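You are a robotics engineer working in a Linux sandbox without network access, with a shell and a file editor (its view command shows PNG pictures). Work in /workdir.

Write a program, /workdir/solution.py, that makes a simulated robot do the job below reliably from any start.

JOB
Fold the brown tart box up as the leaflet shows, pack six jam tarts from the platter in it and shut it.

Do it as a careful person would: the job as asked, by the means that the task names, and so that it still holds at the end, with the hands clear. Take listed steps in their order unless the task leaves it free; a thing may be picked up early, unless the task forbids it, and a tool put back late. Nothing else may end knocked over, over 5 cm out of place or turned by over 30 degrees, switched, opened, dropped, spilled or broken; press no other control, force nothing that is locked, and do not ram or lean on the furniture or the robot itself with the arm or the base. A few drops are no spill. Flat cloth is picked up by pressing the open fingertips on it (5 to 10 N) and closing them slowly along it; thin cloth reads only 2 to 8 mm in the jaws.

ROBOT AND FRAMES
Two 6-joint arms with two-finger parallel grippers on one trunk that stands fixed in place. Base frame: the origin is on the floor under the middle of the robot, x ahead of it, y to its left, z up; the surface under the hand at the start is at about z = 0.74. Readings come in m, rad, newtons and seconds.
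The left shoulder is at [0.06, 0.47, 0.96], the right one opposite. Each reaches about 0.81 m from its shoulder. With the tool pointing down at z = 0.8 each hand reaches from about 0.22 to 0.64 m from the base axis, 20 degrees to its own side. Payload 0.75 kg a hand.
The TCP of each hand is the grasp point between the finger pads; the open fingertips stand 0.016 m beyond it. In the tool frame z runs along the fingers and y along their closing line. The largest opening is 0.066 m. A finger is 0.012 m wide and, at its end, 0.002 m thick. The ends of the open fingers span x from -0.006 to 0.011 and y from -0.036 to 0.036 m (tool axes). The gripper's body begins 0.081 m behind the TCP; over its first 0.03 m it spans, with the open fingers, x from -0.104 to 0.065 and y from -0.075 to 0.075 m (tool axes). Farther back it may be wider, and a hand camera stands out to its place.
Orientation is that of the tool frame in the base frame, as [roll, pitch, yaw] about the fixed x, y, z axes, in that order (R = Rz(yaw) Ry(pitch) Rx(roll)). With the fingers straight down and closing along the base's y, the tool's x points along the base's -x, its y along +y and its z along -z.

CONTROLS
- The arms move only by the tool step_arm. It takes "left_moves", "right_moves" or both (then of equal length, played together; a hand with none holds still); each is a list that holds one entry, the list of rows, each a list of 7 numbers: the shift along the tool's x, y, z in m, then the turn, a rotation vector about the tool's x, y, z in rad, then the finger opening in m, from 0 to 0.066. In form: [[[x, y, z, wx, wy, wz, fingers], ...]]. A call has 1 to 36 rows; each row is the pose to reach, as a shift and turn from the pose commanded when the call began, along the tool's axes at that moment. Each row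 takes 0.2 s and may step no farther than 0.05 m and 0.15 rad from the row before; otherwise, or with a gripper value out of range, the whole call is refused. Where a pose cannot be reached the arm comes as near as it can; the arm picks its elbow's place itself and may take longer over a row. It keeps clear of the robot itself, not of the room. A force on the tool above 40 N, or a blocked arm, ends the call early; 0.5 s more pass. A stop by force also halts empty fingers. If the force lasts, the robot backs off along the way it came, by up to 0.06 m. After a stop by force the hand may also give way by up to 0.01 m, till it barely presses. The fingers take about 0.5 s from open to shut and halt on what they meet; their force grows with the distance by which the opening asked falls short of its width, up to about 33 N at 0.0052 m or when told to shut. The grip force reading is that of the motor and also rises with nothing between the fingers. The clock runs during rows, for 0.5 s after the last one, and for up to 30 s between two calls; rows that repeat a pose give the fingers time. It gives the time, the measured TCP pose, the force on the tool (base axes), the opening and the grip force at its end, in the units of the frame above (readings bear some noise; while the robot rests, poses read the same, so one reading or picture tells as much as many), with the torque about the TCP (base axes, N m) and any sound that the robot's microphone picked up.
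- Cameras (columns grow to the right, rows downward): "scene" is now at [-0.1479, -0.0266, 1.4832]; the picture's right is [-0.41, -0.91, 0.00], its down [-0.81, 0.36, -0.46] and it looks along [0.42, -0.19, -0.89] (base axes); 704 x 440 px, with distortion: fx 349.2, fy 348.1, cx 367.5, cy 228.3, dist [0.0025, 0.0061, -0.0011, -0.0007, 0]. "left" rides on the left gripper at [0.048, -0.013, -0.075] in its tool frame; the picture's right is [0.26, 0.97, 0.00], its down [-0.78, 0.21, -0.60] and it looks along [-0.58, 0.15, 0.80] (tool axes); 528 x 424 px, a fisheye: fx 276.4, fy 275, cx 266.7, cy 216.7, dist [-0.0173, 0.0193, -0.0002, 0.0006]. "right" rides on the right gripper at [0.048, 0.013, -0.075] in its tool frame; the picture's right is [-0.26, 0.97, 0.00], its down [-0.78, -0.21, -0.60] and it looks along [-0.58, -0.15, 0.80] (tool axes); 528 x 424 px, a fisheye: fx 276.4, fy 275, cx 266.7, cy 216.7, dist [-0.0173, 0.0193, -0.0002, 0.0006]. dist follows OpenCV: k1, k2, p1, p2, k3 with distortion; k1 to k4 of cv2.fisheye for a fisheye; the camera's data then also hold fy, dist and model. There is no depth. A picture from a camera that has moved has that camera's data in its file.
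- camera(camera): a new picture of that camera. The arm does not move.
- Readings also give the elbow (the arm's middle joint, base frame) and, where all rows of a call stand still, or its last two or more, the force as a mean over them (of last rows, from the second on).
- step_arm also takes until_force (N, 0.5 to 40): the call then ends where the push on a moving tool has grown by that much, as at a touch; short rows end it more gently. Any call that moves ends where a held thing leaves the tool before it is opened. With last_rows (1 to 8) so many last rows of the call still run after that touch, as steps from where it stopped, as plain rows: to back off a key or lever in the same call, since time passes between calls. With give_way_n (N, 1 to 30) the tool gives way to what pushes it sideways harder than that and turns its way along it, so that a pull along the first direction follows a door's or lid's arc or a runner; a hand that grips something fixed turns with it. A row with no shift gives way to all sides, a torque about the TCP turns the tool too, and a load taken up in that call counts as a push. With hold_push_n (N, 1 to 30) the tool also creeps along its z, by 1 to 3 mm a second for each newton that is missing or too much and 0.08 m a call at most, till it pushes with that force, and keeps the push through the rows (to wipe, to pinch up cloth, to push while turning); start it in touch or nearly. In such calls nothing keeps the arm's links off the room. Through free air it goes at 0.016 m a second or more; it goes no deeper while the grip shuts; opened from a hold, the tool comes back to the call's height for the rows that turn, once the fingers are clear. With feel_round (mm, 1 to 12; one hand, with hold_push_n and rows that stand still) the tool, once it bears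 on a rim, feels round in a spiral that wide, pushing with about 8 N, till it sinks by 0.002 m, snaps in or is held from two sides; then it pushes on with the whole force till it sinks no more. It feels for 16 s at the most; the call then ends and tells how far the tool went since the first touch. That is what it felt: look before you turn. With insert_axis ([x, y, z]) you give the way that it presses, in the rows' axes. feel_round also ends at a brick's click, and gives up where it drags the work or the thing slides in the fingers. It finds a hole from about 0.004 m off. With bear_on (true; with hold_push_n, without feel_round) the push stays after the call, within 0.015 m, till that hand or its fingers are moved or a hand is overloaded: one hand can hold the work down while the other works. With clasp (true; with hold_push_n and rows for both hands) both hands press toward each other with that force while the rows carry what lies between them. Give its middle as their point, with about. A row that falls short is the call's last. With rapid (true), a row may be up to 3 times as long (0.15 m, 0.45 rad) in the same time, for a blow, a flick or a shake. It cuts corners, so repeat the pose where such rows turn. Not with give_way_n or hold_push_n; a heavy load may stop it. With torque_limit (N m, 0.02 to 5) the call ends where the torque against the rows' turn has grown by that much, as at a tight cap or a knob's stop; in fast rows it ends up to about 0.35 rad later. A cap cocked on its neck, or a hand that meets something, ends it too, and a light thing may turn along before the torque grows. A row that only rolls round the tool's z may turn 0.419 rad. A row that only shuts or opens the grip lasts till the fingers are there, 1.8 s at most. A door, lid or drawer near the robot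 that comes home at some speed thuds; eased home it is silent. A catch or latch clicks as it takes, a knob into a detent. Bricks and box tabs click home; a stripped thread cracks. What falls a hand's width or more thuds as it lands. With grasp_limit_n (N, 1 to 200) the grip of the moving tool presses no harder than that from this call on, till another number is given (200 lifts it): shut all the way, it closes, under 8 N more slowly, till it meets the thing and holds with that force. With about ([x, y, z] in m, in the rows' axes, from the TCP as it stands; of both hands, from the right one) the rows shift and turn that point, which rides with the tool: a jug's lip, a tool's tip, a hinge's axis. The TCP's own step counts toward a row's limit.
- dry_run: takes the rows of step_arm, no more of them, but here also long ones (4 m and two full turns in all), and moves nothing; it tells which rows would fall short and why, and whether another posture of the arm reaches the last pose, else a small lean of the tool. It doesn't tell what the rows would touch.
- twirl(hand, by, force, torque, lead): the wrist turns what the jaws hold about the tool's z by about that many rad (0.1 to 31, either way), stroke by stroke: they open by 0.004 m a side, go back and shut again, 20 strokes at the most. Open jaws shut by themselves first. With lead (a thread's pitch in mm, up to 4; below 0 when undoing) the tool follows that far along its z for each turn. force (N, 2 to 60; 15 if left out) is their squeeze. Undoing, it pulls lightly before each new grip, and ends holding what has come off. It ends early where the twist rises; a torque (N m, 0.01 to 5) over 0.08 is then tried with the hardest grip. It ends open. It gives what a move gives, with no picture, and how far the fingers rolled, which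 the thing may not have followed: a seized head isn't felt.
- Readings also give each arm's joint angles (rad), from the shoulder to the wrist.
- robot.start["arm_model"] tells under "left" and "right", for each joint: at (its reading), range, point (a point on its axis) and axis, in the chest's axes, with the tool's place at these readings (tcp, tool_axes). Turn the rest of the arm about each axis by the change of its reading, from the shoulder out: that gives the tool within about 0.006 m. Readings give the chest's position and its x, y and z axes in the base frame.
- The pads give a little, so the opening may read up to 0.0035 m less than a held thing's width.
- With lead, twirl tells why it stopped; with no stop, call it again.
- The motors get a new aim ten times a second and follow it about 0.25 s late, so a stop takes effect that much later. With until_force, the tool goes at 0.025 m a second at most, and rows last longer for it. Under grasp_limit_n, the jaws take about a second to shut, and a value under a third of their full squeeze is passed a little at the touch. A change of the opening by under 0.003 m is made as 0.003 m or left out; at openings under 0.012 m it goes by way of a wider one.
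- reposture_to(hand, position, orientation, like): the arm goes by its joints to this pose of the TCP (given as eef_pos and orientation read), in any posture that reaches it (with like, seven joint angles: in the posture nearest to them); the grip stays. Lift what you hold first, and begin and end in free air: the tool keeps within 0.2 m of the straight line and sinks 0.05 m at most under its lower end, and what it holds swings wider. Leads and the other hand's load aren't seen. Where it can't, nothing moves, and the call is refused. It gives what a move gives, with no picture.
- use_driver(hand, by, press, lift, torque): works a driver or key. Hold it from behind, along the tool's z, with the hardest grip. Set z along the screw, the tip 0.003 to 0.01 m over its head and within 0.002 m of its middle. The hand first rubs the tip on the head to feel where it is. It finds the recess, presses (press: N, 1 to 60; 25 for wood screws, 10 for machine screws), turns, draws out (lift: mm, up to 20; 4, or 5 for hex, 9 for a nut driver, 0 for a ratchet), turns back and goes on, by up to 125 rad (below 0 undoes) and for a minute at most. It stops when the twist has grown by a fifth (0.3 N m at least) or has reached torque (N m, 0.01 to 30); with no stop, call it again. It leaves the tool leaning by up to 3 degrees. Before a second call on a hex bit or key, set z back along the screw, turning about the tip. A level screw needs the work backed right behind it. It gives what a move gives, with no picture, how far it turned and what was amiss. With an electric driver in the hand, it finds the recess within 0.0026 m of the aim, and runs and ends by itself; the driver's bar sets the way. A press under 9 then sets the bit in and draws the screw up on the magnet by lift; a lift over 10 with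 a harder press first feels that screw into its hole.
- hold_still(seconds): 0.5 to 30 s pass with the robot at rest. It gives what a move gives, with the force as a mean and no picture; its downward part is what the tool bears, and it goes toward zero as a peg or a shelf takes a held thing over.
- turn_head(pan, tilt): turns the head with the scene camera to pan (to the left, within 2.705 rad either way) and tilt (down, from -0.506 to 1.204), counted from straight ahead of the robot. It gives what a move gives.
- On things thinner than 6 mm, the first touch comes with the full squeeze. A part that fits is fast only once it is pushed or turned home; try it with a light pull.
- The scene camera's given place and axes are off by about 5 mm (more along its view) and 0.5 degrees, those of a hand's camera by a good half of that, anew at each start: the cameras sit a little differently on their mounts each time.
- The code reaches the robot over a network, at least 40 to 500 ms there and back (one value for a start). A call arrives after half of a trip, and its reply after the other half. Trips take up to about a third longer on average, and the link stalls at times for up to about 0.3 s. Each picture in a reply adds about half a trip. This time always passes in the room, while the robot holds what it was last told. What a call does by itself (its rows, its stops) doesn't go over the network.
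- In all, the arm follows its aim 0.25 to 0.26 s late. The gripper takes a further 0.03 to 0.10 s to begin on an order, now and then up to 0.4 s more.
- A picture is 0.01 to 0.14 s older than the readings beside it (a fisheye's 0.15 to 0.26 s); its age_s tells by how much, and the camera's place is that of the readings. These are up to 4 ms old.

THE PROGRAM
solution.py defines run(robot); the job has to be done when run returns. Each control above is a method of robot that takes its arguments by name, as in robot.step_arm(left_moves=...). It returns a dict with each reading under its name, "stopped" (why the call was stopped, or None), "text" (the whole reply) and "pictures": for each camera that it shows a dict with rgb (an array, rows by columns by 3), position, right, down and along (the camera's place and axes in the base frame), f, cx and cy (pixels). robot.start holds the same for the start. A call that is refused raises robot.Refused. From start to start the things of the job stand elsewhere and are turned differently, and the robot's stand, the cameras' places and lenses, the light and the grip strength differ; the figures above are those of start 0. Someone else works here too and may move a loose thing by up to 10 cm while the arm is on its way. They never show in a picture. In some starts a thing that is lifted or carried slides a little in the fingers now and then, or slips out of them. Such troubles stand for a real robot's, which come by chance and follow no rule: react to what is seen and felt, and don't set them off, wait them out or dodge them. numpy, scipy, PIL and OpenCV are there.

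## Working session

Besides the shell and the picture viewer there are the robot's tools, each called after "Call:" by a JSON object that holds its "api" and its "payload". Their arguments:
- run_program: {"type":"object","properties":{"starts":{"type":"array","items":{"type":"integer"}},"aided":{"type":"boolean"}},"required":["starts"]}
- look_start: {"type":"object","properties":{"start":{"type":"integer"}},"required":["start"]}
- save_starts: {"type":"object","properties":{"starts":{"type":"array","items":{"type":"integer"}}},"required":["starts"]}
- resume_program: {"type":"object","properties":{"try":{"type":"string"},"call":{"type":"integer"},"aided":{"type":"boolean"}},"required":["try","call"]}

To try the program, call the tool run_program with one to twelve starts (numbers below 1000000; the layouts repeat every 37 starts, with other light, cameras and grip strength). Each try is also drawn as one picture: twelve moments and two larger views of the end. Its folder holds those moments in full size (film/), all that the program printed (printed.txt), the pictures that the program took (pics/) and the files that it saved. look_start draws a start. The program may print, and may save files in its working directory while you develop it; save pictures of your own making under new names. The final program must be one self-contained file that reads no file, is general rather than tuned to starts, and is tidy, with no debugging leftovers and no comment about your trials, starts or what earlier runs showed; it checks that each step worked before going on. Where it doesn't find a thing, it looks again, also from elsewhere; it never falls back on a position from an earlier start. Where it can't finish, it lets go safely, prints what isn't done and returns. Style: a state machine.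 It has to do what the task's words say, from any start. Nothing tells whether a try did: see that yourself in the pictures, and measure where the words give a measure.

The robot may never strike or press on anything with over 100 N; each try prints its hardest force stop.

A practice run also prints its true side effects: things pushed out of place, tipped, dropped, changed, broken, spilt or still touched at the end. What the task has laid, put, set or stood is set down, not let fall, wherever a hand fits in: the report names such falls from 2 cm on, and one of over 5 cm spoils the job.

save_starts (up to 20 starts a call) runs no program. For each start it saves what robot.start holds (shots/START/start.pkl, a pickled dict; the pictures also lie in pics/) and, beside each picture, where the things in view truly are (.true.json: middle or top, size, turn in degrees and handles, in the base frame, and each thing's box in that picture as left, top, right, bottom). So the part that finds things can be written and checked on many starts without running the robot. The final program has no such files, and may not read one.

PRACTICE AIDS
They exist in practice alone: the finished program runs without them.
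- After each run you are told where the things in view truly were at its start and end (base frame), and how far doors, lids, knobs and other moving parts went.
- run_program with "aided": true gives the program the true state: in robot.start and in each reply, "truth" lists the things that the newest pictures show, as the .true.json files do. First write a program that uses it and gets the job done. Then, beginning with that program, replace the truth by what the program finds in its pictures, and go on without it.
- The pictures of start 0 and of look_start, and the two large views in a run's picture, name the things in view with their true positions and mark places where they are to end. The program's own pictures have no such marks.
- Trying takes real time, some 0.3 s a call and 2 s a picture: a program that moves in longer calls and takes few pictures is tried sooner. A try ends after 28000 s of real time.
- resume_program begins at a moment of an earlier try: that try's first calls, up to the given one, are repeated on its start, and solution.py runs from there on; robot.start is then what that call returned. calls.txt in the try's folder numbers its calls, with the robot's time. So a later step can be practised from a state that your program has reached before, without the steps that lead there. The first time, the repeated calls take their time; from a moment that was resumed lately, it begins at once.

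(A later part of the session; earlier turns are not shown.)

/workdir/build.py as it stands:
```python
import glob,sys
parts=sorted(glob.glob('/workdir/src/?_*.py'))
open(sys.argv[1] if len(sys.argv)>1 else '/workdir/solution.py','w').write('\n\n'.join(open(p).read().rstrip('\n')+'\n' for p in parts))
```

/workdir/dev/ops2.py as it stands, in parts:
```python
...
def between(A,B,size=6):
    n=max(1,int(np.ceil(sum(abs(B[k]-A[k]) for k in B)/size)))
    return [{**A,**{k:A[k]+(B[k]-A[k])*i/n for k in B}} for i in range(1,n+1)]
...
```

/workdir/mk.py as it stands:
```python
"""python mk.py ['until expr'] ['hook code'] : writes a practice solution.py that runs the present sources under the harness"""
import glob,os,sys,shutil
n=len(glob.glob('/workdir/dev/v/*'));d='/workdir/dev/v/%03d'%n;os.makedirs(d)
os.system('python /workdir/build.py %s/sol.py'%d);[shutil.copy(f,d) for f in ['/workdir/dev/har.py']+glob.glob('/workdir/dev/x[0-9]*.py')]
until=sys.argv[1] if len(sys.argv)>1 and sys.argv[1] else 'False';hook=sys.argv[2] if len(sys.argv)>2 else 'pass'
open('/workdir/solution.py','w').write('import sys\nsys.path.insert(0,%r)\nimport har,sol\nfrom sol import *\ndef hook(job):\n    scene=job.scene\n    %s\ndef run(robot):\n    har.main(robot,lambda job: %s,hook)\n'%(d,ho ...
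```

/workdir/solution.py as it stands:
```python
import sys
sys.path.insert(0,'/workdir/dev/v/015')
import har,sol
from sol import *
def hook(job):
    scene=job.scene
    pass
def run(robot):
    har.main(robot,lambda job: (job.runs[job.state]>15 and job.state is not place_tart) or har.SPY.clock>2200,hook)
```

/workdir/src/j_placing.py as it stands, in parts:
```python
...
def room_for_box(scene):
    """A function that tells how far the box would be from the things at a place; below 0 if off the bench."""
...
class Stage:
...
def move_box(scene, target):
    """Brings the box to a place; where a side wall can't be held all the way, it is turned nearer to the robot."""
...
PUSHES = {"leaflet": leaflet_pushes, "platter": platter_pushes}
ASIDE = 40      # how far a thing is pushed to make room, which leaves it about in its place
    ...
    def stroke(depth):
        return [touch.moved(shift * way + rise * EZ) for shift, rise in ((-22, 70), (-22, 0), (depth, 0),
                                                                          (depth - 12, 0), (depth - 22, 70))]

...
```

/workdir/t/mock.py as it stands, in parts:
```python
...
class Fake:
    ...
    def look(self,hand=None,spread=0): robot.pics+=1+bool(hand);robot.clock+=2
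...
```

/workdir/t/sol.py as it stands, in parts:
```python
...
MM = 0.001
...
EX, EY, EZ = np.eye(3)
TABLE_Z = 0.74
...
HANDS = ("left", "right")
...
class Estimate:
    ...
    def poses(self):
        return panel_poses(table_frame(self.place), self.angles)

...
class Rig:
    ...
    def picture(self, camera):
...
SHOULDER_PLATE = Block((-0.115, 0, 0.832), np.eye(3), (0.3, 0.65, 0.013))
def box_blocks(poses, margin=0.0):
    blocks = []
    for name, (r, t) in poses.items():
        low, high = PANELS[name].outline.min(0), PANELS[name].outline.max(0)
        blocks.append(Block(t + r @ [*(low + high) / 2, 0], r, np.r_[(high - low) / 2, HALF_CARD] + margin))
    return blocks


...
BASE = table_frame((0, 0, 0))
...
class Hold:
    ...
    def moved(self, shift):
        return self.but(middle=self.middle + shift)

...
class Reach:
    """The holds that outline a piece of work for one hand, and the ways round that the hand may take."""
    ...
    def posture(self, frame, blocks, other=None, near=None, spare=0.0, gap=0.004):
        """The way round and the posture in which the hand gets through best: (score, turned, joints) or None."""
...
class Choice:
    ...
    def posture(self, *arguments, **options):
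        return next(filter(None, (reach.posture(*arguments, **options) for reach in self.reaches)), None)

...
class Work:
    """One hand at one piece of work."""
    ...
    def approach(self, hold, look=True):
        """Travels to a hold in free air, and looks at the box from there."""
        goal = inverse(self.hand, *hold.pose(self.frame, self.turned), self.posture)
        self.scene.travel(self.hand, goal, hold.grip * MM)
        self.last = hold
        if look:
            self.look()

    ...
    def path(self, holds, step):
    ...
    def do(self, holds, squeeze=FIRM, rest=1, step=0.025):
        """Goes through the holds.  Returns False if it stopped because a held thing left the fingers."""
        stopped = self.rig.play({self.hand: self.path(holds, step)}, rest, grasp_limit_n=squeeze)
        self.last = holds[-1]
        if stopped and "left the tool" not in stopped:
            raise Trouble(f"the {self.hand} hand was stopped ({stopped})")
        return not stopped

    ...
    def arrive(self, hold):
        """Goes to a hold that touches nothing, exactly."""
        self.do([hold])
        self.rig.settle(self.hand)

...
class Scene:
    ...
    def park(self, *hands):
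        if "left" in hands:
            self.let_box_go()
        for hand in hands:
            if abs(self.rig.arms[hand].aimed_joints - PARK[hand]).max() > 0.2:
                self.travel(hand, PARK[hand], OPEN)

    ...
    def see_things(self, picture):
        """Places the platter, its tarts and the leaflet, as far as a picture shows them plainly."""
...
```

```bash
cd /workdir && python - <<'EOF'
import sys
sys.path.insert(0,'/workdir/dev'); from ed import *
between('j','def push_aside(scene, name):','# ---------------------------------------------------------------- learning the arms','''def stroke(touch, way, depth):
    return [touch.moved(shift * way + rise * EZ)
            for shift, rise in ((-22, 70), (-22, 0), (depth, 0), (depth - 12, 0), (depth - 22, 70))]


def push_aside(scene, name):
    """Pushes the platter or the leaflet in short strokes, and sees after each how far it has gone."""
    scene.park(*HANDS)
    scene.see_things(scene.rig.picture("scene"))
    scene.pushed.add(name)
    start, (way, touches) = getattr(scene, name).centre, PUSHES[name](getattr(scene, name))
    for attempt in range(2):
        blocks = [block for block in box_blocks(scene.estimate.poses()) if block.centre[2] > TABLE_Z + 4 * MM]
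        blocks += [SHOULDER_PLATE] + [scene.leaflet] * bool(name == "platter" and scene.leaflet)
        usable = [touch for touch in touches
                  if Reach("right", stroke(touch, way, ASIDE + 20)).posture(BASE, blocks, spare=0.003)]
        if usable:
            break
        farther = scene.estimate.place - 0.03 * way
        if attempt or room_for_box(scene)(farther) < 0.008:
            return
        move_box(scene, farther)
    depth = gone = 0
    for total in ASIDE * np.array([0.5, 0.85, 1]):
        depth = min(depth + total - gone, ASIDE + 20)
        above, before, *push, lifted = stroke(usable[0], way, depth)
        work = Work(scene, Reach("right", stroke(usable[0], way, ASIDE + 20)), BASE, blocks)
        work.approach(above, look=False)
        work.arrive(before)
        getattr(scene, name).centre = start + total * MM * way
        work.do(push, step=0.006)
        work.do([lifted])
        scene.park("right")
        scene.see_things(scene.rig.picture("scene"))
        gone = np.clip(np.linalg.norm(getattr(scene, name).centre - start) / MM, total - 14, ASIDE)
    scene.look(spread=10 * MM)


''')
EOF
sed -n 165,225p src/j_placing.py; cd t; (python mock.py "[30,1,2,3,4,5,6,7,8,9]" > /tmp/mock1.txt 2>&1 &) ; sleep 3; python mock.py "[17,20,23,24,25,26,28,29,31,35,36]" > /tmp/mock2.txt 2>&1; sleep 10; cat /tmp/mock1.txt /tmp/mock2.txt
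```

```text
def platter_pushes(platter):
    """The way to push the platter, and holds for shut fingers on its edge, in line with its middle."""
    edge = platter.centre - BASE[0] - min(platter.half[:2] / (abs(platter.axes[1, :2]) + 1e-6)) * EY
    away = unit((platter.centre - shoulder("right")) * (1, 1, 0))
    return EY, [Hold(edge / MM + (0, -4, 5), sind(lean) * away - cosd(lean) * EZ, EY, 0) for lean in (10, 20, 30)]


def leaflet_pushes(leaflet):
    """The way to push the leaflet, and holds for shut fingers low on its face, toward its left end."""
    face, back = leaflet.centre - BASE[0] + leaflet.axes @ (-0.044, 0.07, -0.07), unit(leaflet.axes[:, 0] * (1, 1, 0))
    return back, [Hold(face / MM, sind(lean) * back - cosd(lean) * EZ, cross(EZ, back), 0) for lean in (48, 40, 32)]


PUSHES = {"leaflet": leaflet_pushes, "platter": platter_pushes}
ASIDE = 40      # how far a thing is pushed to make room, which leaves it about in its place


def stroke(touch, way, depth):
    return [touch.moved(shift * way + rise * EZ)
            for shift, rise in ((-22, 70), (-22, 0), (depth, 0), (depth - 12, 0), (depth - 22, 70))]


def push_aside(scene, name):
    """Pushes the platter or the leaflet in short strokes, and sees after each how far it has gone."""
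    scene.park(*HANDS)
    scene.see_things(scene.rig.picture("scene"))
    scene.pushed.add(name)
    start, (way, touches) = getattr(scene, name).centre, PUSHES[name](getattr(scene, name))
    for attempt in range(2):
        blocks = [block for block in box_blocks(scene.estimate.poses()) if block.centre[2] > TABLE_Z + 4 * MM]
        blocks += [SHOULDER_PLATE] + [scene.leaflet] * bool(name == "platter" and scene.leaflet)
        usable = [touch for touch in touches
                  if Reach("right", stroke(touch, way, ASIDE + 20)).posture(BASE, blocks, spare=0.003)]
        if usable:
            break
        farther = scene.estimate.place - 0.03 * way
        if attempt or room_for_box(scene)(farther) < 0.008:
            return
        move_box(scene, farther)
    depth = gone = 0
    for total in ASIDE * np.array([0.5, 0.85, 1]):
        depth = min(depth + total - gone, ASIDE + 20)
        above, before, *push, lifted = stroke(usable[0], way, depth)
        work = Work(scene, Reach("right", stroke(usable[0], way, ASIDE + 20)), BASE, blocks)
        work.approach(above, look=False)
        work.arrive(before)
        getattr(scene, name).centre = start + total * MM * way
        work.do(push, step=0.006)
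        work.do([lifted])
        scene.park("right")
        scene.see_things(scene.rig.picture("scene"))
        gone = np.clip(np.linalg.norm(getattr(scene, name).centre - start) / MM, total - 14, ASIDE)
    scene.look(spread=10 * MM)


# ---------------------------------------------------------------- learning the arms' errors

# Views of the box: the hand camera's place, what it looks at, and its turn.
VIEWS = {"right": (((-100, 80, 200), (0, 60, 0), 35), ((80, 0, 170), (0, 40, 0), -35),
                   ((-50, -250, 200), (0, -200, 0), 75), ((0, -190, 130), (0, -90, 0), 0)),
         "left": (((0, 280, 240), (0, 80, 0), 0), ((-60, 220, 200), (0, 100, 0), 40),
30 ok clock 1103 cpu 21 pics 169 tartmoves 8 learn_(428,-324,-3) raise_(440,-240,-6) fold_e(425,-255,-1) break_(425,-285,-1) PUSHp[ 0. 40.] close_(410,-190,-6) fold_l(405,-155,-0)
1 ok clock 1106 cpu 18 pics 164 tartmoves 11 learn_(371,-104,0) raise_(425,-210,-6) break_(425,-275,-3) break_(410,-190,-10) fold_l(405,-155,-0)
2 ok clock 1079 cpu 18 pics 164 tartmoves 10 learn_(409,-248,2) raise_(425,-210,-6) break_(425,-275,-3) break_(410,-190,-10) fold_l(405,-155,-0)
3 ok clock 1100 cpu 14 pics 158 tartmoves 12 learn_(439,-229,-7) break_(425,-275,-3) break_(425,-190,-10) fold_l(405,-155,-0)
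4 ok clock 1110 cpu 21 pics 162 tartmoves 11 learn_(428,-52,-25) raise_(425,-210,-6) break_(425,-275,-3) break_(410,-190,-10) fold_l(405,-155,-0)
5 ok clock 1014 cpu 13 pics 160 tartmoves 7 raise_(425,-210,-6) break_(425,-275,-3) break_(425,-190,-10) fold_l(405,-155,-0)
6 ok clock 1006 cpu 15 pics 164 tartmoves 7 learn_(389,-242,10) raise_(425,-210,-6) break_(425,-275,-3) break_(410,-190,-10) fold_l(405,-155,-0)
7 ok clock 1099 cpu 19 pics 160 tartmoves 11 raise_(425,-210,-6) break_(425,-275,-3) break_(410,-190,-10) fold_l(405,-155,-0)
8 ok clock 1102 cpu 15 pics 160 tartmoves 11 raise_(425,-210,-6) break_(425,-275,-3) break_(425,-190,-10) fold_l(405,-155,-0)
9 ok clock 1091 cpu 16 pics 158 tartmoves 11 raise_(425,-210,-6) break_(425,-275,-3) break_(425,-190,-10) fold_l(405,-155,-0)
17 ok clock 1114 cpu 16 pics 164 tartmoves 11 learn_(423,-102,-1) raise_(425,-210,-6) break_(425,-275,-3) break_(425,-190,-10) fold_l(405,-155,-0)
20 ok clock 1097 cpu 19 pics 160 tartmoves 11 raise_(425,-210,-6) break_(425,-275,-3) break_(410,-190,-10) fold_l(405,-155,-0)
23 ok clock 1089 cpu 17 pics 158 tartmoves 11 raise_(425,-210,-6) break_(425,-275,-3) break_(425,-190,-10) fold_l(405,-155,-0)
24 ok clock 1089 cpu 17 pics 158 tartmoves 11 raise_(425,-210,-6) break_(425,-275,-3) break_(425,-190,-10) fold_l(405,-155,-0)
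25 ok clock 1057 cpu 16 pics 164 tartmoves 9 learn_(345,-200,3) raise_(425,-210,-6) break_(425,-275,-3) break_(410,-190,-10) fold_l(405,-155,-0)
26 ok clock 1085 cpu 19 pics 164 tartmoves 10 learn_(441,-139,-27) raise_(425,-210,-6) break_(425,-275,-3) break_(410,-190,-10) fold_l(405,-155,-0)
28 ok clock 1056 cpu 13 pics 156 tartmoves 10 raise_(425,-225,-6) break_(425,-275,-3) break_(425,-190,-10) fold_l(405,-155,-0)
29 ok clock 1100 cpu 20 pics 160 tartmoves 11 raise_(425,-210,-6) break_(425,-275,-3) break_(410,-190,-10) fold_l(405,-155,-0)
31 ok clock 1105 cpu 19 pics 160 tartmoves 11 raise_(425,-210,-6) break_(425,-275,-3) break_(410,-190,-10) fold_l(405,-155,-0)
35 ok clock 1097 cpu 14 pics 160 tartmoves 11 raise_(425,-225,-6) break_(425,-275,-3) break_(425,-190,-10) fold_l(405,-155,-0)
36 ok clock 1018 cpu 14 pics 160 tartmoves 8 raise_(425,-225,-6) break_(425,-275,-3) break_(395,-205,-15) fold_l(405,-155,-0)
```

```bash
cd /workdir && awk 'length>120' src/*.py; python mk.py "(job.runs[job.state]>15 and job.state is not place_tart) or har.SPY.clock>2200"; cat solution.py
```

```text
/workdir/dev/v/016
import sys
sys.path.insert(0,'/workdir/dev/v/016')
import har,sol
from sol import *
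def hook(job):
    scene=job.scene
    pass
def run(robot):
    har.main(robot,lambda job: (job.runs[job.state]>15 and job.state is not place_tart) or har.SPY.clock>2200,hook)
```

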